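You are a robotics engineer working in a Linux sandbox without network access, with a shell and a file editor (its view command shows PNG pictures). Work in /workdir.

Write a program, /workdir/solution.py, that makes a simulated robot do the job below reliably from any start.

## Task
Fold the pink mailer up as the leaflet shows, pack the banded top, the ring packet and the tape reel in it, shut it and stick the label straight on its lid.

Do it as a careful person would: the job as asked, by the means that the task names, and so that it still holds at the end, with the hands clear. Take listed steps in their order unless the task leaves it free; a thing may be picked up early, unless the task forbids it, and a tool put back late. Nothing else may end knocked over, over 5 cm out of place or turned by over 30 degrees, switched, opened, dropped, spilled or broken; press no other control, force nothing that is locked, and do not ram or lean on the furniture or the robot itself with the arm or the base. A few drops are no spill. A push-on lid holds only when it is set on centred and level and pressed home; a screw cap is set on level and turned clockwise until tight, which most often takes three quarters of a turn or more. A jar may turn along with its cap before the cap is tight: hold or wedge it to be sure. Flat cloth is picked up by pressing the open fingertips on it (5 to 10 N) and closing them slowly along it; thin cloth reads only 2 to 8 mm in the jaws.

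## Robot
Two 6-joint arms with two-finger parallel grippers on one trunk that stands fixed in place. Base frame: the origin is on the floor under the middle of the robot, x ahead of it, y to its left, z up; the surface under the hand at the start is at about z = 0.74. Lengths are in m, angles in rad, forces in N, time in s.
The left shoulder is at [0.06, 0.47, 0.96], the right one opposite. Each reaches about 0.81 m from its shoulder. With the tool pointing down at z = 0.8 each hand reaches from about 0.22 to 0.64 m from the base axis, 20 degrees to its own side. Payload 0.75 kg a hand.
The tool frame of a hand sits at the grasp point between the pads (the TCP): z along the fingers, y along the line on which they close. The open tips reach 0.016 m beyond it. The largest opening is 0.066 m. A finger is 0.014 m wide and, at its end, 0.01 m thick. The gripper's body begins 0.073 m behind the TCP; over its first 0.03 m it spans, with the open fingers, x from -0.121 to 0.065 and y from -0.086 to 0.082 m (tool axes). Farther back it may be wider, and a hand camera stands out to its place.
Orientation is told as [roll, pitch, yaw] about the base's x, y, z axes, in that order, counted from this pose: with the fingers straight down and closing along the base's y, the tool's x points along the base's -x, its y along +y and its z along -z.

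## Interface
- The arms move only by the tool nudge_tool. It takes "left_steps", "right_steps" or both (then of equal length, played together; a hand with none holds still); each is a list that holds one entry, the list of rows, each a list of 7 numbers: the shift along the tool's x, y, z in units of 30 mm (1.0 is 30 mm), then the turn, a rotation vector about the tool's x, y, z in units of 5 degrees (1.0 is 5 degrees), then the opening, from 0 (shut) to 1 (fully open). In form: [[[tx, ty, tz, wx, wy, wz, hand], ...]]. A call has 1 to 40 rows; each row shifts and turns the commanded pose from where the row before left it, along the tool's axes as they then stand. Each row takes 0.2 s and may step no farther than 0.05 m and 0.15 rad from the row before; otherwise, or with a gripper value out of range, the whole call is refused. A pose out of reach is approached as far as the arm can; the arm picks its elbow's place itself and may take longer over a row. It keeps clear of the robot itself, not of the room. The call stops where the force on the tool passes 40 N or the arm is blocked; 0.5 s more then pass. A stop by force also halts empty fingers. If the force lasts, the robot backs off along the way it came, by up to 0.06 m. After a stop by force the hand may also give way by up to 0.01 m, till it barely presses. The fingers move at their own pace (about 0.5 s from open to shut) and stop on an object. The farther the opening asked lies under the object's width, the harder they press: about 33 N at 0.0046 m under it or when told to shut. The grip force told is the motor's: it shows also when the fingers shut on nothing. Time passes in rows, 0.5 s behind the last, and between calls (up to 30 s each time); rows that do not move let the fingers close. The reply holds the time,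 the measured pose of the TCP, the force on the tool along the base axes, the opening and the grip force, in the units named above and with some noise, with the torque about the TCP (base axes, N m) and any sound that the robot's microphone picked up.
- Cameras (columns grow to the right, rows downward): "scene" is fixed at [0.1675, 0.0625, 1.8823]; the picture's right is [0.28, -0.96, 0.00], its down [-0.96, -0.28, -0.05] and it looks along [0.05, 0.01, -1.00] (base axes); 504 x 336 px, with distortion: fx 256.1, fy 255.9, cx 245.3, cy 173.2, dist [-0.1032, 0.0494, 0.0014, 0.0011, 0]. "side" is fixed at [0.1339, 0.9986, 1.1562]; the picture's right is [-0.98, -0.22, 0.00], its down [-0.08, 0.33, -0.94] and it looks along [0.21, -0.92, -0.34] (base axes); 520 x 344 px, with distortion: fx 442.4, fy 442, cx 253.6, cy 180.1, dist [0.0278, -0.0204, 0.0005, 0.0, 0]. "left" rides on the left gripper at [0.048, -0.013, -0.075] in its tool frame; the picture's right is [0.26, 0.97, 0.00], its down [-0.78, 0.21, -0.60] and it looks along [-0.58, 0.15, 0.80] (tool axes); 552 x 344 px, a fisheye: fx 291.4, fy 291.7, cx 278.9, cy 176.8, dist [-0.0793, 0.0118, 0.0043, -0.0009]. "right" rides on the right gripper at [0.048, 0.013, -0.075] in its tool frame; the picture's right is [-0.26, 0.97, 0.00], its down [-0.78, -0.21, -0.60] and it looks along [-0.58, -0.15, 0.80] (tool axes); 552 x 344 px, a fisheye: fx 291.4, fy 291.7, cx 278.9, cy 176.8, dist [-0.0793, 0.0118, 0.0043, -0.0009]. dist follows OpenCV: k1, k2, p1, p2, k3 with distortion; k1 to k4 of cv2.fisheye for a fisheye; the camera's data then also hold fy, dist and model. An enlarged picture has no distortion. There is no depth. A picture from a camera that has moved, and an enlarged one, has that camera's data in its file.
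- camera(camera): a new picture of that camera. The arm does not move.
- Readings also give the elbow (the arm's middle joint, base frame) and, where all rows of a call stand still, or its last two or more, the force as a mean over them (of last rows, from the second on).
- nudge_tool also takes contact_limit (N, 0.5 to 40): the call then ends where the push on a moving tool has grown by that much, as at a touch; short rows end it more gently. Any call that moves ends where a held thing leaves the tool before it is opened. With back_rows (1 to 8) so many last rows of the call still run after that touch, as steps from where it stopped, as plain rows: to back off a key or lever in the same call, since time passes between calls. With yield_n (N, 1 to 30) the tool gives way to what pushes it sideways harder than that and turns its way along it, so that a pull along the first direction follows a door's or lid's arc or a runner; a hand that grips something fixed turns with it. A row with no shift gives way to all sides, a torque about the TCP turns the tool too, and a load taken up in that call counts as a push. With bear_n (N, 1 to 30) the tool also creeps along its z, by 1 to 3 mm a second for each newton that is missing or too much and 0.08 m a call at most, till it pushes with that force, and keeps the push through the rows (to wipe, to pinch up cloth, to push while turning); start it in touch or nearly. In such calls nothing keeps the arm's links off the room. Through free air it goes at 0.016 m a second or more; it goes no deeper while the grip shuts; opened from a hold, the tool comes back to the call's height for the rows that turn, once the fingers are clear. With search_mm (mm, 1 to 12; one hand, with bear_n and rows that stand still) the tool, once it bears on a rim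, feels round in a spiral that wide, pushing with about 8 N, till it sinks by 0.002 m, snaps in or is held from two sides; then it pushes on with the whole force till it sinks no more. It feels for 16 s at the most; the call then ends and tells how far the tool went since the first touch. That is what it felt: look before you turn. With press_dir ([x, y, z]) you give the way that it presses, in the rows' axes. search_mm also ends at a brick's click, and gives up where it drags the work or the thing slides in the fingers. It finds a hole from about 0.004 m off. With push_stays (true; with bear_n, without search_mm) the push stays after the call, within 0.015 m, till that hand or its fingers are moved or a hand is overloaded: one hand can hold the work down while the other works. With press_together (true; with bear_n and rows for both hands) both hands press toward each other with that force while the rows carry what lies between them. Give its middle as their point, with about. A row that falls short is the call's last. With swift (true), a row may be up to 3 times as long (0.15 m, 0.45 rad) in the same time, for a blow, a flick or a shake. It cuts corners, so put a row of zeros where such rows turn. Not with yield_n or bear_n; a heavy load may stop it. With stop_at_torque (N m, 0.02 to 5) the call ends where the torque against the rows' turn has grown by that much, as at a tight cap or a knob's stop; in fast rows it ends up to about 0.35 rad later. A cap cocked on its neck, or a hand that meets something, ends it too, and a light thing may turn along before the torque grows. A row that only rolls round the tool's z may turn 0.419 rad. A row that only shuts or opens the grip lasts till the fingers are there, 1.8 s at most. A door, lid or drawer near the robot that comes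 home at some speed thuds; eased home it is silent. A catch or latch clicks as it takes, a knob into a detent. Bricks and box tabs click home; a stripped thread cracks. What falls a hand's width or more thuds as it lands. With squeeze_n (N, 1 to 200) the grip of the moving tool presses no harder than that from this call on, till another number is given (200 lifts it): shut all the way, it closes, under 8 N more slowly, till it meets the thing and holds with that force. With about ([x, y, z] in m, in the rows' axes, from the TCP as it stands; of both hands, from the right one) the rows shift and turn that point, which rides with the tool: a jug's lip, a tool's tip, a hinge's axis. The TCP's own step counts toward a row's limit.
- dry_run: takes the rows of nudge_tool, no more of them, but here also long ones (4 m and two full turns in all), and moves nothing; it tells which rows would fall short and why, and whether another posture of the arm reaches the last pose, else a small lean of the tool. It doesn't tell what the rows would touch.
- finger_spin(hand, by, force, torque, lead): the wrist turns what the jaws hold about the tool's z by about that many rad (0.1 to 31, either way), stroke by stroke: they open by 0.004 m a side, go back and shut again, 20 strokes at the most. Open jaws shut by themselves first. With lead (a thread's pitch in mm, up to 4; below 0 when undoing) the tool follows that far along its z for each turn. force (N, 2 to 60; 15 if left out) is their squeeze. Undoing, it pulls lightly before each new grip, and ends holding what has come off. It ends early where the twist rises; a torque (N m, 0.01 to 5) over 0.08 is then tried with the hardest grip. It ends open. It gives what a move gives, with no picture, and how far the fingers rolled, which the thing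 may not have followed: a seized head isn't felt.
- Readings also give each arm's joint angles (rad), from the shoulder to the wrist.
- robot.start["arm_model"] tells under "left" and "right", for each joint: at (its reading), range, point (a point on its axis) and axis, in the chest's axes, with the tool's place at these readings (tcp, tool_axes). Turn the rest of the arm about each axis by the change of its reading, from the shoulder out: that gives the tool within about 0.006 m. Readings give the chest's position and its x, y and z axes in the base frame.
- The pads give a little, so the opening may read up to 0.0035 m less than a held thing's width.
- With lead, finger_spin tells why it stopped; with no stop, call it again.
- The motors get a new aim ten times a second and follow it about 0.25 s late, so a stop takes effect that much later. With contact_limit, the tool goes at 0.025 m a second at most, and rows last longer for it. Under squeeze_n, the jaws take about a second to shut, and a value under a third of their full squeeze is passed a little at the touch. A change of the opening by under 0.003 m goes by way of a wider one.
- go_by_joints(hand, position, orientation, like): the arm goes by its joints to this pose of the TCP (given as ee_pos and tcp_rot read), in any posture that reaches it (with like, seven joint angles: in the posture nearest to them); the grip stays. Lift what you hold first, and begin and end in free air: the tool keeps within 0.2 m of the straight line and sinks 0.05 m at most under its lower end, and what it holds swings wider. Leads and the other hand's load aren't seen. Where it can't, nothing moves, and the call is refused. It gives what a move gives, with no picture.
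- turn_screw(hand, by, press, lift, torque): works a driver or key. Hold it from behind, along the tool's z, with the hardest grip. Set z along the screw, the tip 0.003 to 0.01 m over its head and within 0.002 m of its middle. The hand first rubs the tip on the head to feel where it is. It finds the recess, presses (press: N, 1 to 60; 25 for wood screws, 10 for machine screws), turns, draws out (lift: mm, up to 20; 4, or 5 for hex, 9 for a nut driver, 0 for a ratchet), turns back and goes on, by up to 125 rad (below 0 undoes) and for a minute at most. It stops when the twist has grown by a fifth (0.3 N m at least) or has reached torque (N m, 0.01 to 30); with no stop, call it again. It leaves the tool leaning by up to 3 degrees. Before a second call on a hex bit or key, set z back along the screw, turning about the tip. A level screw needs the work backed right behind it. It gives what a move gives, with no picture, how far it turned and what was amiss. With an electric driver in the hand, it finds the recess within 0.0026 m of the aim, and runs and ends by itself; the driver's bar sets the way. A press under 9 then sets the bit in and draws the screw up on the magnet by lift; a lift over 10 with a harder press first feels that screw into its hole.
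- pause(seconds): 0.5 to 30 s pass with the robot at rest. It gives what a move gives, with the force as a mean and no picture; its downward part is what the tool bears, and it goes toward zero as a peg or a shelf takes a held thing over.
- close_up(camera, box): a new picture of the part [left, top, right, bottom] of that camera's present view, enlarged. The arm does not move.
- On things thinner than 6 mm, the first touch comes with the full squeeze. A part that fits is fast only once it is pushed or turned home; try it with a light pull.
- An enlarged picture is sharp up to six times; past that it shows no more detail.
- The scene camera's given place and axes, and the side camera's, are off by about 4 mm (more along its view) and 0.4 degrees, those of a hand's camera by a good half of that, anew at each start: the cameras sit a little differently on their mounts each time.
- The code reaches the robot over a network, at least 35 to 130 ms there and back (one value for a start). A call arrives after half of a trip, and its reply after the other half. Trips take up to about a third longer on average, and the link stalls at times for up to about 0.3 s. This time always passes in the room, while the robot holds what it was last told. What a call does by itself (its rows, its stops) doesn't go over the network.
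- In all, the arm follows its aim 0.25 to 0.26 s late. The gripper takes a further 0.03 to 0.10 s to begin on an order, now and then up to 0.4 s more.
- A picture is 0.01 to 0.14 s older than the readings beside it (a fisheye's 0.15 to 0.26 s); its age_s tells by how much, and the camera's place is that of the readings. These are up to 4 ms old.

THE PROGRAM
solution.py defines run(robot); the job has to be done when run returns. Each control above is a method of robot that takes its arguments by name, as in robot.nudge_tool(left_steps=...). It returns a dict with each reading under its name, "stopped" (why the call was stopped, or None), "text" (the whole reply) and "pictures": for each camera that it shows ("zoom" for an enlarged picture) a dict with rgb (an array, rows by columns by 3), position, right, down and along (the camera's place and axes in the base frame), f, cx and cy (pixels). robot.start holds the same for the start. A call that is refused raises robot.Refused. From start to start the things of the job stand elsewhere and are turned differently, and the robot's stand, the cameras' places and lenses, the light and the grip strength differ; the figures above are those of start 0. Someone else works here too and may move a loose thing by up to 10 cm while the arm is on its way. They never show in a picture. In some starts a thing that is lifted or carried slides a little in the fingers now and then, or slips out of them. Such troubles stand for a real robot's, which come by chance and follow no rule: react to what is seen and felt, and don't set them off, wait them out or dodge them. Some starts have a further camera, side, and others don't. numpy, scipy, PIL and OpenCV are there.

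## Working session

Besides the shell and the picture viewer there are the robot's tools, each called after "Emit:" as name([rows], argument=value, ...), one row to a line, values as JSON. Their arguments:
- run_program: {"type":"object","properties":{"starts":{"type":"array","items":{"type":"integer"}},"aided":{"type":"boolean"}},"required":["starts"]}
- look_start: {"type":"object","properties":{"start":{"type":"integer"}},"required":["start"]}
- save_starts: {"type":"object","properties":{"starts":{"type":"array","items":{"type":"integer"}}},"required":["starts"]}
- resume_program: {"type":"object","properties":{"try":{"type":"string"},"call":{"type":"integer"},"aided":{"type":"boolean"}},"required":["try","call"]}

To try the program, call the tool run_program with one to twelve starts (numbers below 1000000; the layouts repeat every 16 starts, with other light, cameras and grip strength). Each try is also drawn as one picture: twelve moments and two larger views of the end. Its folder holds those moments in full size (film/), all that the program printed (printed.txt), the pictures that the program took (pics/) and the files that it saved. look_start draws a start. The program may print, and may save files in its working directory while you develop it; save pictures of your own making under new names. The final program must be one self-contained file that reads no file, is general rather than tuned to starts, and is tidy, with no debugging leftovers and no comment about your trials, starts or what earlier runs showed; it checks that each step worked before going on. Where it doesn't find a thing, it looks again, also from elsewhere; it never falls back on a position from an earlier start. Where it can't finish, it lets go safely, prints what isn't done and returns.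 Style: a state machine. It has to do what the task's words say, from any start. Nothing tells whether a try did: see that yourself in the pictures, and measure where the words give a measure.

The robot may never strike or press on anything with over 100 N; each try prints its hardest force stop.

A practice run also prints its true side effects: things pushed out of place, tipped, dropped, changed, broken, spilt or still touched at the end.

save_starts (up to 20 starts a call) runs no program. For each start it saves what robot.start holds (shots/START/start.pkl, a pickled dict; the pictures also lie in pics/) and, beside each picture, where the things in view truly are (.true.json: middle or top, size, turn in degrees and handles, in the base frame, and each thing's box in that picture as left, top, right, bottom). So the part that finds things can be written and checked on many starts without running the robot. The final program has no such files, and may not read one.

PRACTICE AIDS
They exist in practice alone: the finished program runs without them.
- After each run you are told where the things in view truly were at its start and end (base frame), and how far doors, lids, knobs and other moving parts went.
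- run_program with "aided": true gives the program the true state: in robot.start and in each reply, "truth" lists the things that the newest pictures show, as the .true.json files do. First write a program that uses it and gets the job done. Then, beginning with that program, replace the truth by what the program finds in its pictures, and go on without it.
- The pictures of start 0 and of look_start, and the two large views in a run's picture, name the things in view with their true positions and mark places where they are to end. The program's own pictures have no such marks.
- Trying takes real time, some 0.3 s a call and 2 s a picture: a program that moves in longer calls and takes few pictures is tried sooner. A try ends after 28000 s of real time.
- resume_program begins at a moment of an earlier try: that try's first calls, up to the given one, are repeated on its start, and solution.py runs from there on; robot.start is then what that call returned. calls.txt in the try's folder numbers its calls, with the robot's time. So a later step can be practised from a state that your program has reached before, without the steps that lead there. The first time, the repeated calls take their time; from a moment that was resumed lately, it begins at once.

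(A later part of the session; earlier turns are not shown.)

```bash
cd /workdir; wc -l src/*.py stages.py dev.py clear.py; cat src/a_base.py
```

```text
  431 src/a_base.py
  161 src/a_goods.py
  284 src/b_move.py
  754 src/c_job.py
   84 stages.py
  139 dev.py
   42 clear.py
 1895 total
import re

import cv2
import numpy as np
from scipy.ndimage import map_coordinates
from scipy.optimize import least_squares
from scipy.spatial.transform import Rotation

MM = 0.001
TABLE = 0.74
HANDS = ("left", "right")
SIGN = {"left": -1, "right": 1}
EX, EY, EZ = np.eye(3)
DOWN = np.diag([-1.0, 1.0, -1.0])


class Trouble(Exception):
    """A step that could not be done."""


class Stopped(Trouble):
    """A move that the robot ended early."""


def vec(*x):
    return np.array(x, float)


def unit(v):
    v = np.asarray(v, float)
    return v / (np.linalg.norm(v, axis=-1, keepdims=True) + 1e-12)


def turn(v):
    return Rotation.from_rotvec(v).as_matrix()


def turn_of(R):
    return Rotation.from_matrix(R).as_rotvec()


def rot_y(a):
    c, s = np.cos(a), np.sin(a)
    return np.array([[c, 0, s], [0, 1, 0], [-s, 0, c]])


def rot_z(a):
    c, s = np.cos(a), np.sin(a)
    return np.array([[c, -s, 0], [s, c, 0], [0, 0, 1]])


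def wrap(a, period=2 * np.pi):
    return (a + period / 2) % period - period / 2


def sind(a):
    return np.sin(np.radians(a))


def cosd(a):
    return np.cos(np.radians(a))


# ---------------------------------------------------------------- arms

class Arm:
    """Kinematics of one arm, with its joints' offsets, sag and friction. Poses are those of the fingertips."""

    UPPER = vec(0.05955, 0, 0.3)
    FOREARM, TO_TCP, TO_TIP = 0.3, 0.1997, 0.2157
    LOW = vec(-3.05, -1.81, 0.04, -3.05, -1.83, -3.05)
    HIGH = vec(3.05, 1.22, 3.10, 3.05, 2.19, 3.05)
    STIFFNESS = vec(80, 265, 340, 30, 90, 30)
    PLAY = vec(2.5, 0, 0, 3, 3.5, 3.3) * 1e-3

    def __init__(self, hand, start):
        self.hand, self.side = hand, SIGN[hand]
        self.shoulder = np.array(start["chest position"]) + vec(0.06, -0.47 * self.side, 0)
        self.mirror = vec(self.side, 1, 1, self.side, 1, self.side)
        self.offset = np.zeros(6)
        self.mount = np.zeros(6)
        self.lag = np.array([[0, 3.7, 3.3, 12, 7, 0], [0, 0.7, -0.2, 12, 7, 0]]) * 1e-3
        self.lag_samples = np.ones((2, 6))
        self.bias = np.zeros(6)
        self.lean = np.zeros(6)
        self.travel = np.zeros(6)
        self.force = np.zeros(3)
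        self.grip = 1.0
        self.read(start)
        self.aim = self.q.copy()
        self.command = self.q.copy()

    def read(self, reply):
        self.reading = np.delete(reply[self.hand + "_joint angles"], 2)
        self.width = reply[self.hand + "_width"]
        self.load = np.array(reply[self.hand + "_force"])

    @property
    def q(self):
        return self.reading + self.offset

    def chain(self, q, length=TO_TIP):
        q = q * self.mirror
        R0 = rot_z(q[0])
        R1 = R0 @ rot_y(q[1])
        elbow = self.shoulder + R1 @ self.UPPER
        R2 = R1 @ rot_y(q[2])
        wrist = elbow + R2[:, 2] * self.FOREARM
        R3 = R2 @ rot_z(q[3])
        R = R3 @ rot_y(q[4]) @ rot_z(q[5])
        points = np.array([self.shoulder, self.shoulder, elbow, wrist, wrist, wrist])
        axes = np.array([EZ, R0[:, 1], R0[:, 1], R2[:, 2], R3[:, 1], R[:, 2]]) * self.mirror[:, None]
        return wrist + R[:, 2] * length, R, points, axes

    def pose(self, q=None):
        return self.chain(self.q if q is None else q)[:2]

    def solve(self, p, R, near):
        """Joint angles for a pose, in the posture nearest to `near`; None if there are none."""
        w = p - R[:, 2] * self.TO_TIP - self.shoulder
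        upper, d = np.linalg.norm(self.UPPER), np.linalg.norm(w)
        if not 0.1 < d < upper + self.FOREARM - 1e-4:
            return None
        crook = np.arctan2(self.UPPER[0], self.UPPER[2])
        bend = np.arccos((d * d - upper ** 2 - self.FOREARM ** 2) / (2 * upper * self.FOREARM))
        lift = np.arctan2(self.FOREARM * np.sin(bend), upper + self.FOREARM * np.cos(bend))
        q0, q1, q2 = np.arctan2(w[1], w[0]), np.arctan2(np.hypot(w[0], w[1]), w[2]) - lift - crook, bend + crook
        W = (rot_z(q0) @ rot_y(q1 + q2)).T @ R
        q3, q4, q5 = np.arctan2(W[1, 2], W[0, 2]), np.arccos(np.clip(W[2, 2], -1, 1)), np.arctan2(W[2, 1], -W[2, 0])
        both = [vec(q0, q1, q2, q3, q4, q5) * self.mirror,
                vec(q0, q1, q2, wrap(q3 + np.pi), -q4, wrap(q5 + np.pi)) * self.mirror]
        q = min(both, key=lambda x: np.abs(x - near).sum())
        return q if (q > self.LOW).all() and (q < self.HIGH).all() else None

    def weight(self, q):
        """The torques that gravity puts on the joints."""
        p, R, points, axes = self.chain(q)
        masses = ((0.8, (points[1] + points[2]) / 2, 1), (0.7, (points[2] + 2 * points[3]) / 3, 2),
                  (0.3, points[3], 3), (0.9, p - 0.126 * R[:, 2] - 0.01 * R[:, 0], 5))
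        torque = np.zeros(6)
        for mass, centre, last in masses:
            torque[:last + 1] += (np.cross(centre - points, -9.81 * mass * EZ) * axes).sum(1)[:last + 1]
        return torque

    def trail(self, q, lean):
        """How far the joints rest from their command, having last moved in the directions `lean`."""
        return self.weight(q) * (self.lag[0] * (1 - lean) + self.lag[1] * (1 + lean)) / 2 - self.PLAY * lean

    def learn(self):
        """Refine the shoulder's and the elbow's friction from a move that has just ended in free air."""
        for j in (1, 2):
            if abs(self.travel[j]) > 0.015:
                k = int(self.travel[j] > 0)
                self.lag_samples[k, j] += 1
                seen = (self.reading[j] - self.command[j]) / self.weight(self.q)[j]
                self.lag[k, j] += (seen - self.lag[k, j]) / min(self.lag_samples[k, j], 8)

    def halted(self):
        """After a stop the arm is left where it stands, pushing on nothing."""
        self.command, self.aim = self.reading - self.trail(self.q, 0), self.q
        self.force, self.lean, self.bias = np.zeros(3), np.zeros(6), np.zeros(6)

    def row_to(self, q, grip, force):
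        """The row that brings the joints to q and pushes with `force`, with sag and friction allowed for."""
        step = q - self.aim
        self.lean = np.clip(self.lean + step / 0.002, -1, 1)
        self.travel = np.where(self.travel * step < 0, 0, self.travel) + step
        p, _, points, axes = self.chain(q)
        push = (np.cross(p - points, force) * axes).sum(1) / self.STIFFNESS
        command = q - self.offset - self.trail(q, self.lean) - self.bias + push
        p0, R0 = self.chain(self.command, self.TO_TCP)[:2]
        p1, R1 = self.chain(command, self.TO_TCP)[:2]
        self.aim, self.command, self.grip, self.force = q, command, grip, force
        return [*(R0.T @ (p1 - p0) / 0.03), *(np.degrees(turn_of(R0.T @ R1)) / 5), float(grip)]


# ---------------------------------------------------------------- pictures

class View:
    """A picture with the place of its camera."""

    def __init__(self, picture):
        self.data = {k: v for k, v in picture.items() if k != "rgb"}
        self.rgb = picture["rgb"]
        u, _, vt = np.linalg.svd(np.array([picture["right"], picture["down"], picture["along"]]).T)
        self.R, self.t = u @ vt, np.array(picture["position"])
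        self.told = self.R, self.t
        smooth = cv2.GaussianBlur(self.rgb.astype(np.float32), (0, 0), 0.7)
        self.light = smooth.mean(2)
        self.pink = (smooth[..., 0] - smooth[..., 1]) / (self.light + 20)
        self.dark = 0.47 * np.percentile(self.light, 88)
        bright = self.light > self.dark
        excess = self.pink - np.percentile(self.pink[self.light > 1.6 * self.dark], 20)
        pink = excess > np.interp(self.light / self.dark, [0.9, 1.2, 1.7], [0.25, 0.16, 0.085])
        self.evidence = np.where(pink, 1.0, -1.0 * bright).astype(np.float32)

    def project(self, P, R=None, t=None):
        X = (np.asarray(P) - (self.t if t is None else t)) @ (self.R if R is None else R)
        d, k = self.data, self.data.get("dist")
        if d.get("model") == "fisheye":
            r = np.hypot(X[..., 0], X[..., 1]) + 1e-12
            a = np.minimum(np.arctan2(r, X[..., 2]), 1.4)
            s = a * (1 + k[0] * a ** 2 + k[1] * a ** 4 + k[2] * a ** 6 + k[3] * a ** 8) / r
            x, y = X[..., 0] * s, X[..., 1] * s
        else:
            z = np.maximum(X[..., 2], 1e-3)
            x, y = X[..., 0] / z, X[..., 1] / z
            if d.get("model") == "radial":
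                r2 = x * x + y * y
                s = 1 + k[0] * r2 + k[1] * r2 ** 2 + k[4] * r2 ** 3
                x, y = (x * s + 2 * k[2] * x * y + k[3] * (r2 + 2 * x * x),
                        y * s + k[2] * (r2 + 2 * y * y) + 2 * k[3] * x * y)
        return np.stack([d["f"] * x + d["cx"], d.get("fy", d["f"]) * y + d["cy"]], -1)

    def inside(self, q, margin=2):
        h, w = self.light.shape
        return (q[..., 0] > margin) & (q[..., 0] < w - 1 - margin) & (q[..., 1] > margin) & (q[..., 1] < h - 1 - margin)

    @staticmethod
    def sample(image, q):
        return map_coordinates(image, [q[..., 1], q[..., 0]], order=1, mode="nearest")

    def pink_edges(self, q, normal, reach):
        """For each pixel q: how far along its normal the pink ends, and whether it does."""
        s, k = np.arange(-reach - 2.5, reach + 2.51, 0.5), 5
        xy = q[:, None] + normal[:, None] * s[None, :, None]
        pink, light = self.sample(self.pink, xy), self.sample(self.light, xy)
        drop = (pink[:, :-2 * k] - pink[:, 2 * k:]) * (light[:, 2 * k:] > 0.9 * self.dark) * (light[:, :-2 * k] > 0.75 * self.dark)
        first, rows = np.argmax(drop - 0.0005 * np.abs(s[k:-k]), 1), np.arange(len(q))
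        step = (pink * (light + 20))[rows[:, None], first[:, None] + np.arange(2 * k + 1)]
        share = np.clip((step - step[:, -1:]) / (step[:, :1] - step[:, -1:] + 1e-6), 0, 1).sum(1)
        return s[first] + 0.5 * (share - 0.5), self.inside(xy).all(1) & (drop[rows, first] > 0.075)

    def match_outline(self, P, N, reach):
        """Which points P of a flat outline with normals N show as an edge, with the edge's pixels and normals."""
        q = self.project(P)
        along = self.project(P + np.cross(N, EZ) * MM) - q
        normal = unit(np.stack([along[:, 1], -along[:, 0]], 1))
        normal *= np.sign((normal * (self.project(P + N * MM) - q)).sum(1))[:, None]
        shift, seen = self.pink_edges(q, normal, reach)
        seen &= (P - self.t) @ self.R[:, 2] > 0.03
        return seen, (q + normal * shift[:, None])[seen], normal[seen]


# ---------------------------------------------------------------- the flat blank
# The mailer's frame: u to its right, v to its back, w up, in mm from the middle of the floor's underside.

CARD = 2.7
BLANK_HALF = [
    [(0, -110.6), (5.6, -112.2), (9.5, -115.8), (11, -121.3), (80, -121.3)],
    [(81, -119.4), (99.2, -118.1), (124, -103.8), (124, -55.8), (120, -51.5)],
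    [(125, -50.4), (156.3, -50.4)], [(157, -46.3), (232.8, -43), (232.8, -11)],
    [(232.8, 11), (232.8, 43), (157, 46.3)], [(156.3, 50.4), (125, 50.4)],
    [(120, 52), (124, 56.5), (124, 104), (99.4, 118.5), (82, 119.6)],
    [(76, 125), (82, 125.7), (93, 129.3), (103.4, 134.7), (113.8, 142), (125, 152.4), (135.2, 164.2), (135.2, 187),
     (73, 210)],
    [(67, 219), (67, 262), (65.3, 269.8), (60.5, 277), (53.5, 281.6), (45.5, 283.3), (0, 283.3)]]


def blank_outline(step=4):
    P, N = [], []
    for line in BLANK_HALF:
        for a, b in zip(np.array(line), np.array(line[1:])):
            n, d = max(1, int(np.linalg.norm(b - a) / step)), unit(b - a)
            for t in (np.arange(n) + 0.5) / n:
                u, v = a + (b - a) * t
                P += [(u, v, CARD), (-u, v, CARD)]
                N += [(d[1], -d[0], 0), (-d[1], -d[0], 0)]
    return np.array(P), np.array(N)


class Place:
    """Where the mailer stands: the middle of its floor, and its turn from square to the robot."""

    def __init__(self, x, y, yaw):
        self.x = vec(x, y, yaw)
        self.origin, self.R = vec(x, y, TABLE), rot_z(yaw - np.pi / 2)

    def at(self, P):
        return np.asarray(P, float) * MM @ self.R.T + self.origin

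    def local(self, P):
        return (np.asarray(P) - self.origin) @ self.R / MM


# ---------------------------------------------------------------- the mailer as hinged panels

def panel_table():
    """name: (parent, a point of the crease, the way out from it, outline), all as they lie in the flat blank."""
    def both(half):
        return half + [(-u, v) for u, v in half[::-1] if u]

    ear = [(80, 51.7), (120, 51.7), (124, 56), (124, 104), (99.3, 118.3), (80, 119.6)]
    table = {
        "floor": (None, None, None, both([(83.2, -49), (83.2, 49)])),
        "front": ("floor", (0, -49), (0, -1), both(BLANK_HALF[0] + [(80, -49)])),
        "back": ("floor", (0, 49), (0, 1), both([(80, 49), (80, 122.2)])),
        "lid": ("back", (0, 122.2), (0, 1), both([(72.5, 122.2), (72.5, 217.3)])),
        "tuck": ("lid", (0, 217.3), (0, 1), both([(67, 217.3)] + BLANK_HALF[-1][1:-1]))}
    for side, s in SIGN.items():
        for name, parent, u, outline in (
                ("front ear", "front", 80, [(u, -v) for u, v in ear[::-1]]),
                ("back ear", "back", 80, ear),
                ("wing", "lid", 72.5, [(72.5, 125)] + BLANK_HALF[-2][1:-1] + [(72.5, 210.2)]),
                ("outer", "floor", 83.2, [(83.2, -50.4), (156.2, -50.4), (156.2, 50.4), (83.2, 50.4)]),
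                ("top", side + " outer", 156.2, [(156.2, -46.3), (163, -46.3), (163, 46.3), (156.2, 46.3)]),
                ("inner", side + " top", 163, [(163, -46.3), (232.8, -43), (232.8, 43), (163, 46.3)])):
            table[side + " " + name] = (parent, (s * u, 0), (s, 0), [(s * u, v) for u, v in outline[::s]])
    return table


PANELS = panel_table()


def panel_frames(folds):
    """For each panel, the turn and shift that take it from the flat blank to where these folds (degrees) put it."""
    frames = {"floor": (np.eye(3), np.zeros(3))}
    for name, (parent, crease, out, _) in PANELS.items():
        if parent:
            R0, t0 = frames[parent]
            R, c = turn(vec(out[1], -out[0], 0) * np.radians(folds.get(name, 0))), vec(*crease, CARD / 2)
            frames[name] = R0 @ R, R0 @ (c - R @ c) + t0
    return frames


def panel_rims(step=5):
    """Points round each panel's outline, the directions along it, and the panels they belong to."""
    points, along, owner = [], [], []
    for i, (_, _, _, outline) in enumerate(PANELS.values()):
        corners = np.array(outline, float)
        for a, b in zip(corners, np.roll(corners, -1, 0)):
            n = int(np.ceil(np.linalg.norm(b - a) / step))
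            points += [a + (b - a) * t for t in np.arange(n) / n]
            along += [(b - a) / n] * n
            owner += [i] * n
    return np.array(points), np.array(along), np.array(owner)


RIM, RIM_STEP, RIM_OWNER = panel_rims()


def rim_points(place, folds, eye, shift=0.0):
    """The rims of the faces that the mailer turns toward an eye, in the base frame."""
    frames = panel_frames(folds)
    R, t = (np.array([frames[name][k] for name in PANELS]) for k in (0, 1))
    upper = ((place.local(eye) - t) * R[:, :, 2]).sum(1) > CARD / 2
    flat = np.c_[RIM + shift * RIM_STEP, CARD * upper[RIM_OWNER]]
    return place.at(np.einsum("nij,nj->ni", R[RIM_OWNER], flat) + t[RIM_OWNER])


def silhouette(view, place, folds):
    q = np.round(np.clip(view.project(rim_points(place, folds, view.t)), -2000, 2000) * 16).astype(np.int32)
    mask = np.zeros(view.light.shape, np.uint8)
    for i in range(len(PANELS)):
        cv2.fillPoly(mask, [q[RIM_OWNER == i]], 1, shift=4)
    return mask


def likeness(view, place, folds):
    """How much pink the mailer's silhouette covers, less the bright background that it covers."""
    return float(view.evidence[silhouette(view, place, folds) > 0].sum())


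def boundary(view, place, folds):
    """The pixels of the rim points, their outward normals, and which of them lie on the silhouette's edge."""
    mask, P = silhouette(view, place, folds).astype(np.float32), rim_points(place, folds, view.t, 0.5)
    q = view.project(P)
    along = view.project(rim_points(place, folds, view.t, 0.7)) - q
    normal = unit(np.c_[along[:, 1], -along[:, 0]])
    ahead, behind = (view.sample(mask, q + s * 3 * normal) for s in (1, -1))
    return q, normal * np.sign(behind - ahead)[:, None], (np.abs(behind - ahead) > 0.9) & view.inside(q)


def agreement(view, place, folds):
    """The share of the silhouette's edge, of what is not hidden, that has pink inside it and none outside."""
    q, normal, edge = boundary(view, place, folds)
    step = 5 * MM * view.data["f"] / np.linalg.norm(view.t - place.origin)
    inner, outer = (np.round(view.sample(view.evidence, q[edge] + s * step * normal[edge])) for s in (-1, 1))
    good, bad = (inner > 0) & (outer < 0), (inner < 0) | (outer > 0)
    return good.sum() / (good.sum() + bad.sum() + 5)


def find_mailer(view, place, folds):
    """The place, within 0.15 m and 45 degrees of a given one, where the mailer's silhouette covers the pink best."""
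    evidence = cv2.resize(view.evidence, None, fx=0.5, fy=0.5, interpolation=cv2.INTER_AREA)
    middle = place.at((0, 0, 40))
    pixels = (view.project(middle + 0.01 * np.array([EX, EY])) - view.project(middle)) / 0.01 / 2
    reach = int(0.15 * np.linalg.norm(pixels[0]))
    evidence = cv2.copyMakeBorder(evidence, *[reach] * 4, cv2.BORDER_CONSTANT, value=0)
    best = (-np.inf,)
    for yaw in place.x[2] + np.radians(np.arange(-45, 46, 3)):
        mask = silhouette(view, Place(*place.x[:2], yaw), folds).astype(np.float32)
        score = cv2.matchTemplate(evidence, cv2.resize(mask, None, fx=0.5, fy=0.5, interpolation=cv2.INTER_AREA), cv2.TM_CCORR)
        _, top, _, at = cv2.minMaxLoc(score)
        best = max(best, (top, *(place.x[:2] + np.linalg.solve(pixels.T, vec(*at) - reach)), yaw))
    return Place(*best[1:])


def fit_mailer(view, place, folds, loose, reaches):
    """Fit the place and the folds named in `loose`, each within its span, to the pink edges in a view.
    Gives both, and how uncertain each loose fold is."""
    def model(x):
        return Place(*x[:3]), {**folds, **dict(zip(loose, x[3:]))}

    x = guess = np.r_[place.x, [folds[name] for name in loose]]
    prior = np.r_[0.01, 0.01, 0.08, [20] * len(loose)]
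    bounds = np.array([(-np.inf, np.inf)] * 3 + [(low - 1, high + 1) for low, high in loose.values()]).T
    for reach in reaches:
        q, normal, edge = boundary(view, *model(x))
        shift, seen = view.pink_edges(q, normal, reach)
        seen &= edge
        found, normal = (q + normal * shift[:, None])[seen], normal[seen]

        def misfit(y):
            return np.r_[((view.project(rim_points(*model(y), view.t, 0.5)[seen]) - found) * normal).sum(1),
                         (y - guess) / prior * 0.5]

        fit = least_squares(misfit, x, bounds=bounds, loss="cauchy", f_scale=max(reach / 5, 0.7), x_scale=prior, max_nfev=12)
        x = fit.x
    doubt = np.sqrt(np.diag(np.linalg.inv(fit.jac.T @ fit.jac + np.diag(0.01 / prior ** 2))))
    return *model(x), dict(zip(loose, doubt[3:]))


def measure_mailer(view, place, folds, spans):
    """The mailer's place near a given one, its folds with those in `spans` measured where they show, and how well it fits."""
    fitted = dict(folds)
    for reaches in ((20, 10, 5), (6, 4, 3)):
        for name, (low, high) in spans.items():
            fitted[name] = max(np.arange(low, high + 1, 3), key=lambda a: likeness(view, place, {**fitted, name: a}))
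        place, fitted, doubt = fit_mailer(view, place, fitted, spans, reaches)
    return place, {**folds, **{name: fitted[name] for name in spans if doubt[name] < 5}}, agreement(view, place, fitted)
```

```bash
cd /workdir; cat src/b_move.py
```

```text
# ---------------------------------------------------------------- moving and looking

def tool(azimuth, tilt, spin=0):
    """Tool axes in the mailer's frame, for a right hand. The hand leans by `tilt` degrees toward `azimuth`
    (0 is right, -90 the front); with no spin the fingers close level and the camera is underneath."""
    return rot_z(np.radians(azimuth)) @ rot_y(np.radians(tilt)) @ np.diag([1.0, -1, -1]) @ rot_z(np.radians(spin))


def pad_tool(facing, out, side=0, camera=-90):
    """Tool axes with the fingers closing along the azimuth `facing`. The hand leans that way by `out` degrees, and by
    `side` degrees toward its camera, which stands `camera` degrees round from there."""
    return rot_z(np.radians(facing)) @ rot_y(np.radians(out)) @ tool(camera, side)


def pad_corner(R, grip, outward):
    """From the middle of the hand: the lower corner of the outer finger's pad, with the height of the lowest point."""
    y = R[:, 1] * np.sign(R[:, 1] @ outward)
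    corner = 33 * grip * y - 7 * R[:, 0] * np.sign(R[2, 0].round(6))
    return corner + EZ * min(0, 10 * y[2])


def finger_shape(fingers):
    """Points on the edges of the fingers named by 1 and -1 (mm, in the tool's axes, from the inner edge of the end)."""
    z = np.arange(0, 90, 2.0)
    wide, thick = np.minimum(28, 7 + z * 0.32), np.clip(0.45 * z, 10, 26)
    return np.concatenate([np.c_[sx * x, sy * y, -z] for sx in (1, -1) for sy in fingers
                           for x, y in ((wide, 0 * z), (7 + 0 * z, thick), ((wide + 7) / 2, thick / 2))])


def against(R, folds, panels, uv, finger=0, grip=0.0, face=-1):
    """Where the hand is when a finger (0 for both, shut) touches, over `uv`, the outer face of some panels that lie
    in one plane. With face=1 it is the inner face."""
    axes, shift = panel_frames(folds)[panels[0]]
    points = finger_shape([finger] if finger else [1, -1]) @ R.T @ axes + vec(*uv, 0)
    outlines = [np.array(PANELS[name][3], np.float32) for name in panels]
    over = [any(cv2.pointPolygonTest(o, (u, v), False) >= 0 for o in outlines) for u, v, _ in points]
    height = CARD * (face > 0) - face * (face * points[over, 2]).min()
    return axes @ vec(*uv, height) + shift - R[:, 1] * 33 * grip * finger


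class Way:
    """A waypoint of the fingertips in the base frame. What is left out stays as it was."""

    def __init__(self, p=None, R=None, grip=None, force=None, speed=0.08, rows=1):
        self.p, self.R, self.grip, self.force, self.speed, self.rows = p, R, grip, force, speed, rows


class Body:
    """Both arms and the cameras."""

    def __init__(self, robot):
        self.robot = robot
        self.arms = {h: Arm(h, robot.start) for h in HANDS}
        self.scene = View(robot.start["pictures"]["scene"])
        self.scene_error = np.zeros(6)
        self.reply = robot.start
        self.clicks = 0

    def call(self, name, **arguments):
        reply = getattr(self.robot, name)(**arguments)
        self.clicks += len(re.findall(r"heard:.*click", reply["text"]))
        if "left_joint angles" in reply:
            self.reply = reply
            for arm in self.arms.values():
                arm.read(reply)
        return reply

    def jump(self, hand, p, R, like=None):
        """Go through free air by the joints. This also ties the commanded pose to a known one."""
        arm = self.arms[hand]
        q = arm.solve(p, R, vec(1, 0.5, 1.5, 0, 1, 0) if like is None else like)
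        if q is None:
            raise Trouble("the %s hand cannot reach a pose it needs" % hand)
        command = q - arm.offset - arm.trail(q, 0)
        tcp, axes = arm.chain(command, arm.TO_TCP)[:2]
        self.call("go_by_joints", hand=hand, position=tcp.tolist(), like=np.insert(command, 2, 0).tolist(),
                  orientation=Rotation.from_matrix(axes @ DOWN).as_euler("xyz").tolist())
        arm.command, arm.aim, arm.force, arm.bias, arm.travel = command, arm.q, np.zeros(3), np.zeros(6), np.zeros(6)
        arm.lean = np.clip((q - arm.q) / (arm.trail(q, 0) - arm.trail(q, 1)), -1, 1)

    def leg(self, arm, state, way):
        """A function giving (p, R, grip, force) part of the way to a waypoint, and how many rows it needs."""
        q, grip0, force0 = state
        p0, R0 = arm.pose(q)
        p1, R1 = p0 if way.p is None else way.p, R0 if way.R is None else way.R
        grip1, force1 = grip0 if way.grip is None else way.grip, force0 if way.force is None else way.force
        twist = turn_of(R0.T @ R1)
        rows = max(way.rows, np.linalg.norm(p1 - p0) / (0.2 * way.speed), np.linalg.norm(twist) / 0.09,
                   np.linalg.norm(force1 - force0) / 4)
        notches = max(1, int(abs(grip1 - grip0) / 0.065))
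        return (lambda t: (p0 + (p1 - p0) * t, R0 @ turn(twist * t),
                           grip1 + (grip0 - grip1) * np.floor((1 - t) * notches + 0.49) / notches,
                           force0 + (force1 - force0) * t)), int(np.ceil(rows - 1e-6))

    def plan(self, ways):
        """Joint angles, grips and forces, row by row, for lists of waypoints that the hands pass together."""
        state = {h: (self.arms[h].aim, self.arms[h].grip, self.arms[h].force) for h in ways}
        steps = {h: [] for h in ways}
        for i in range(max(map(len, ways.values()))):
            legs = {h: self.leg(self.arms[h], state[h], w[i] if i < len(w) else Way()) for h, w in ways.items()}
            n = max(rows for _, rows in legs.values())
            for rows in (n, 2 * n, 4 * n):
                paths = {h: self.joint_path(self.arms[h], state[h][0], part, rows) for h, (part, _) in legs.items()}
                if all(paths.values()):
                    break
            else:
                raise Trouble("a hand cannot follow its path")
            for h, path in paths.items():
                steps[h] += path
                state[h] = path[-1]
        return steps

    @staticmethod
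    def joint_path(arm, q, part, rows):
        path = []
        for t in np.arange(1, rows + 1) / rows:
            p, R, grip, force = part(t)
            before, q = q, arm.solve(p, R, q)
            if q is None or np.abs(q - before).max() > 0.2:
                return None
            path.append((q, grip, force))
        return path

    def move(self, ways, free=False, holding=False, **options):
        """Pass the waypoints. `free` says that the hands end touching nothing, `holding` that they carry a thing."""
        steps = self.plan(ways)
        for h in steps:
            self.arms[h].travel = np.zeros(6)
            if free:
                self.arms[h].bias = np.zeros(6)
        first = 0
        while first < max(map(len, steps.values())):
            rows = {h + "_steps": [[self.arms[h].row_to(*s) for s in steps[h][first:first + 40]]] for h in steps}
            reply = self.call("nudge_tool", **rows, **options)
            if not reply["stopped"]:
                first += 40
                continue
            for h, arm in self.arms.items():
                steps.setdefault(h, [(arm.aim, arm.grip, arm.force)] * max(map(len, steps.values())))
                arm.halted()
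            row = re.search(r"in row (\d+)", reply["stopped"])
            if holding or not row or "held thing left" not in reply["stopped"]:
                raise Stopped(reply["stopped"])
            first += max(1, int(row.group(1)) - 1)
        for h in ways if free else ():
            self.arms[h].learn()

    def error(self, hand):
        """How far the fingertips are from where they were sent."""
        arm = self.arms[hand]
        return arm.pose()[0] - arm.pose(arm.aim)[0]

    def settle(self, *hands, within=1.5 * MM):
        """Work off what friction has left of the last move. Only for hands that touch nothing."""
        for _ in range(3):
            off = [h for h in hands if np.linalg.norm(self.error(h)) > within]
            if not off:
                return
            rows = {}
            for h in off:
                arm = self.arms[h]
                goal, miss = arm.aim, arm.q - arm.aim
                sliding = (miss * arm.lean < 0) & (np.abs(arm.lean) > 0.9)
                arm.bias += 0.5 * miss * sliding
                arm.aim = goal + miss * (np.abs(miss) > 0.0008)
                rows[h + "_steps"] = [[arm.row_to(goal, arm.grip, arm.force)]]
            self.call("nudge_tool", **rows)

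    def picture(self, camera, box=None):
        if box is None:
            view = View(self.call("camera", camera=camera)["pictures"][camera])
        else:
            view = View(self.call("close_up", camera=camera, box=[int(round(x)) for x in box])["pictures"]["zoom"])
        view.camera = camera
        view.reading = self.arms[camera].reading if camera in self.arms else None
        self.correct(view)
        return view

    def correct(self, view):
        """Put the camera of a view where it truly was."""
        R, t = view.told
        if view.camera in self.arms:
            arm = self.arms[view.camera]
            view.R, view.t = hand_camera(arm, view, arm.offset, arm.mount)
        elif view.camera == "scene":
            view.R, view.t = turn(self.scene_error[:3]) @ R, t + self.scene_error[3:]

    def from_above(self, points, margin=0.02):
        """An enlarged scene picture that holds these points."""
        q = self.scene.project(points)
        pad = margin * self.scene.data["f"] / np.linalg.norm(np.mean(points, 0) - self.scene.t)
        h, w = self.scene.light.shape
        low, high = np.maximum(q.min(0) - pad, 0), np.minimum(q.max(0) + pad, [w, h])
        return self.picture("scene", [*low, *high])


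def hand_camera(arm, view, offset, mount):
    p0, R0 = arm.pose(view.reading)
    p1, R1 = arm.pose(view.reading + offset)
    return R1 @ turn(mount[:3]) @ R0.T @ view.told[0], p1 + R1 @ (R0.T @ (view.told[1] - p0) + mount[3:])


def find_blank(view):
    """The place of the flat blank, by laying its shape over the pink of a picture in all turns."""
    cell = 0.004
    xs, ys = np.arange(-0.1, 0.85, cell), np.arange(-0.6, 0.6, cell)
    q = view.project(np.stack(np.meshgrid(xs, ys, [TABLE + CARD * MM], indexing="ij"), -1)[:, :, 0])
    score = (view.sample(view.evidence, q) * view.inside(q)).astype(np.float32)
    half = np.array([p for line in BLANK_HALF for p in line])
    shape = np.r_[half, half[::-1] * [-1, 1]]
    best = (-np.inf,)
    for yaw in np.radians(np.arange(-70, 71, 2)):
        pattern = np.zeros((161, 161), np.float32)
        corners = np.c_[shape, np.zeros(len(shape))] @ rot_z(yaw - np.pi / 2).T * MM / cell + 80
        cv2.fillPoly(pattern, [np.round(corners[:, 1::-1]).astype(np.int32)], 1)
        fit = cv2.filter2D(score, -1, pattern, borderType=cv2.BORDER_CONSTANT) / pattern.sum()
        i, j = np.unravel_index(fit.argmax(), fit.shape)
        best = max(best, (fit[i, j], xs[i], ys[j], yaw))
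    return fit_blank(view, Place(*best[1:])) if best[0] > 0.5 else None


def fit_blank(view, place, reaches=(10, 5, 3)):
    P, N = blank_outline()
    for reach in reaches:
        seen, edge, normal = view.match_outline(place.at(P), N @ place.R.T, reach)
        if seen.sum() < 60:
            return None
        fit = least_squares(lambda x: ((view.project(Place(*x).at(P[seen])) - edge) * normal).sum(1), place.x,
                            loss="cauchy", f_scale=reach / 8, x_scale=0.01)
        place = Place(*fit.x)
    return place


def locate_camera(view, place):
    """Move a view's camera to where the flat blank says it is; gives the weight matrix of that pose, or None."""
    P, N = blank_outline()
    P, N = place.at(P), N @ place.R.T
    for reach in (36, 24, 14, 8, 5, 4):
        seen, edge, normal = view.match_outline(P, N, reach)
        if seen.sum() < 40:
            return None

        def misfit(x):
            q = view.project(P[seen], turn(x[:3]) @ view.R, view.t + x[3:])
            return np.r_[((q - edge) * normal).sum(1), x[:3] * 3, x[3:] * 30]

        fit = least_squares(misfit, np.zeros(6), loss="soft_l1" if reach > 10 else "cauchy", f_scale=reach / 10,
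                            x_scale=0.01)
        view.R, view.t = turn(fit.x[:3]) @ view.R, view.t + fit.x[3:]
    if (np.abs(fit.fun[:-6]) < 0.5).sum() < max(90, 0.75 * seen.sum()):
        return None
    spread = np.linalg.inv(fit.jac.T @ fit.jac) * 0.36 + np.diag([0.001 ** 2] * 3 + [0.0003 ** 2] * 3)
    return np.linalg.cholesky(np.linalg.inv(spread)).T


def calibrate(body, place, views):
    """Fit the joints' offsets, the cameras' mounts and the blank's place to located hand pictures."""
    def misfit(x):
        true, out = Place(*(place.x + x[24:])), []
        spin = true.R @ place.R.T
        for view, weight in views:
            own = x[:12] if view.camera == "left" else x[12:24]
            R, t = hand_camera(body.arms[view.camera], view, own[:6], own[6:])
            out += list(weight @ np.r_[turn_of(spin @ view.R @ R.T), true.at(place.local(view.t)) - t])
        return np.r_[out, x / np.r_[np.tile([0.015, 0.006, 0.008, 0.04, 0.04, 0.04] + [0.003] * 6, 2), [0.01] * 3]]

    fit = least_squares(misfit, np.zeros(27), loss="soft_l1", x_scale=0.01)
    for arm, own in zip(body.arms.values(), (fit.x[:12], fit.x[12:24])):
        arm.aim = arm.aim + own[:6] - arm.offset
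        arm.offset, arm.mount = own[:6], own[6:]
    return Place(*(place.x + fit.x[24:])), np.sqrt(np.mean(fit.fun[:-27] ** 2))


def body_clearance(p, R, points):
    """How far (mm) some points are from the gripper's rail, camera and bracket."""
    local = (points - p) @ R / MM
    return min(np.linalg.norm(np.maximum(0, np.maximum(low - local, local - high)), axis=1).min()
               for low, high in np.array([((-30, -86, -117), (30, 86, -89)), ((35, -30, -115), (66, 30, -88)),
                                          ((-121, -25, -160), (-35, 25, -113))]))


BASE_EDGE = np.array([(x, y, 0.833) for x in (0.10, 0.12, 0.14, 0.16, 0.18) for y in np.arange(-0.7, 0.7, 0.02)])
```

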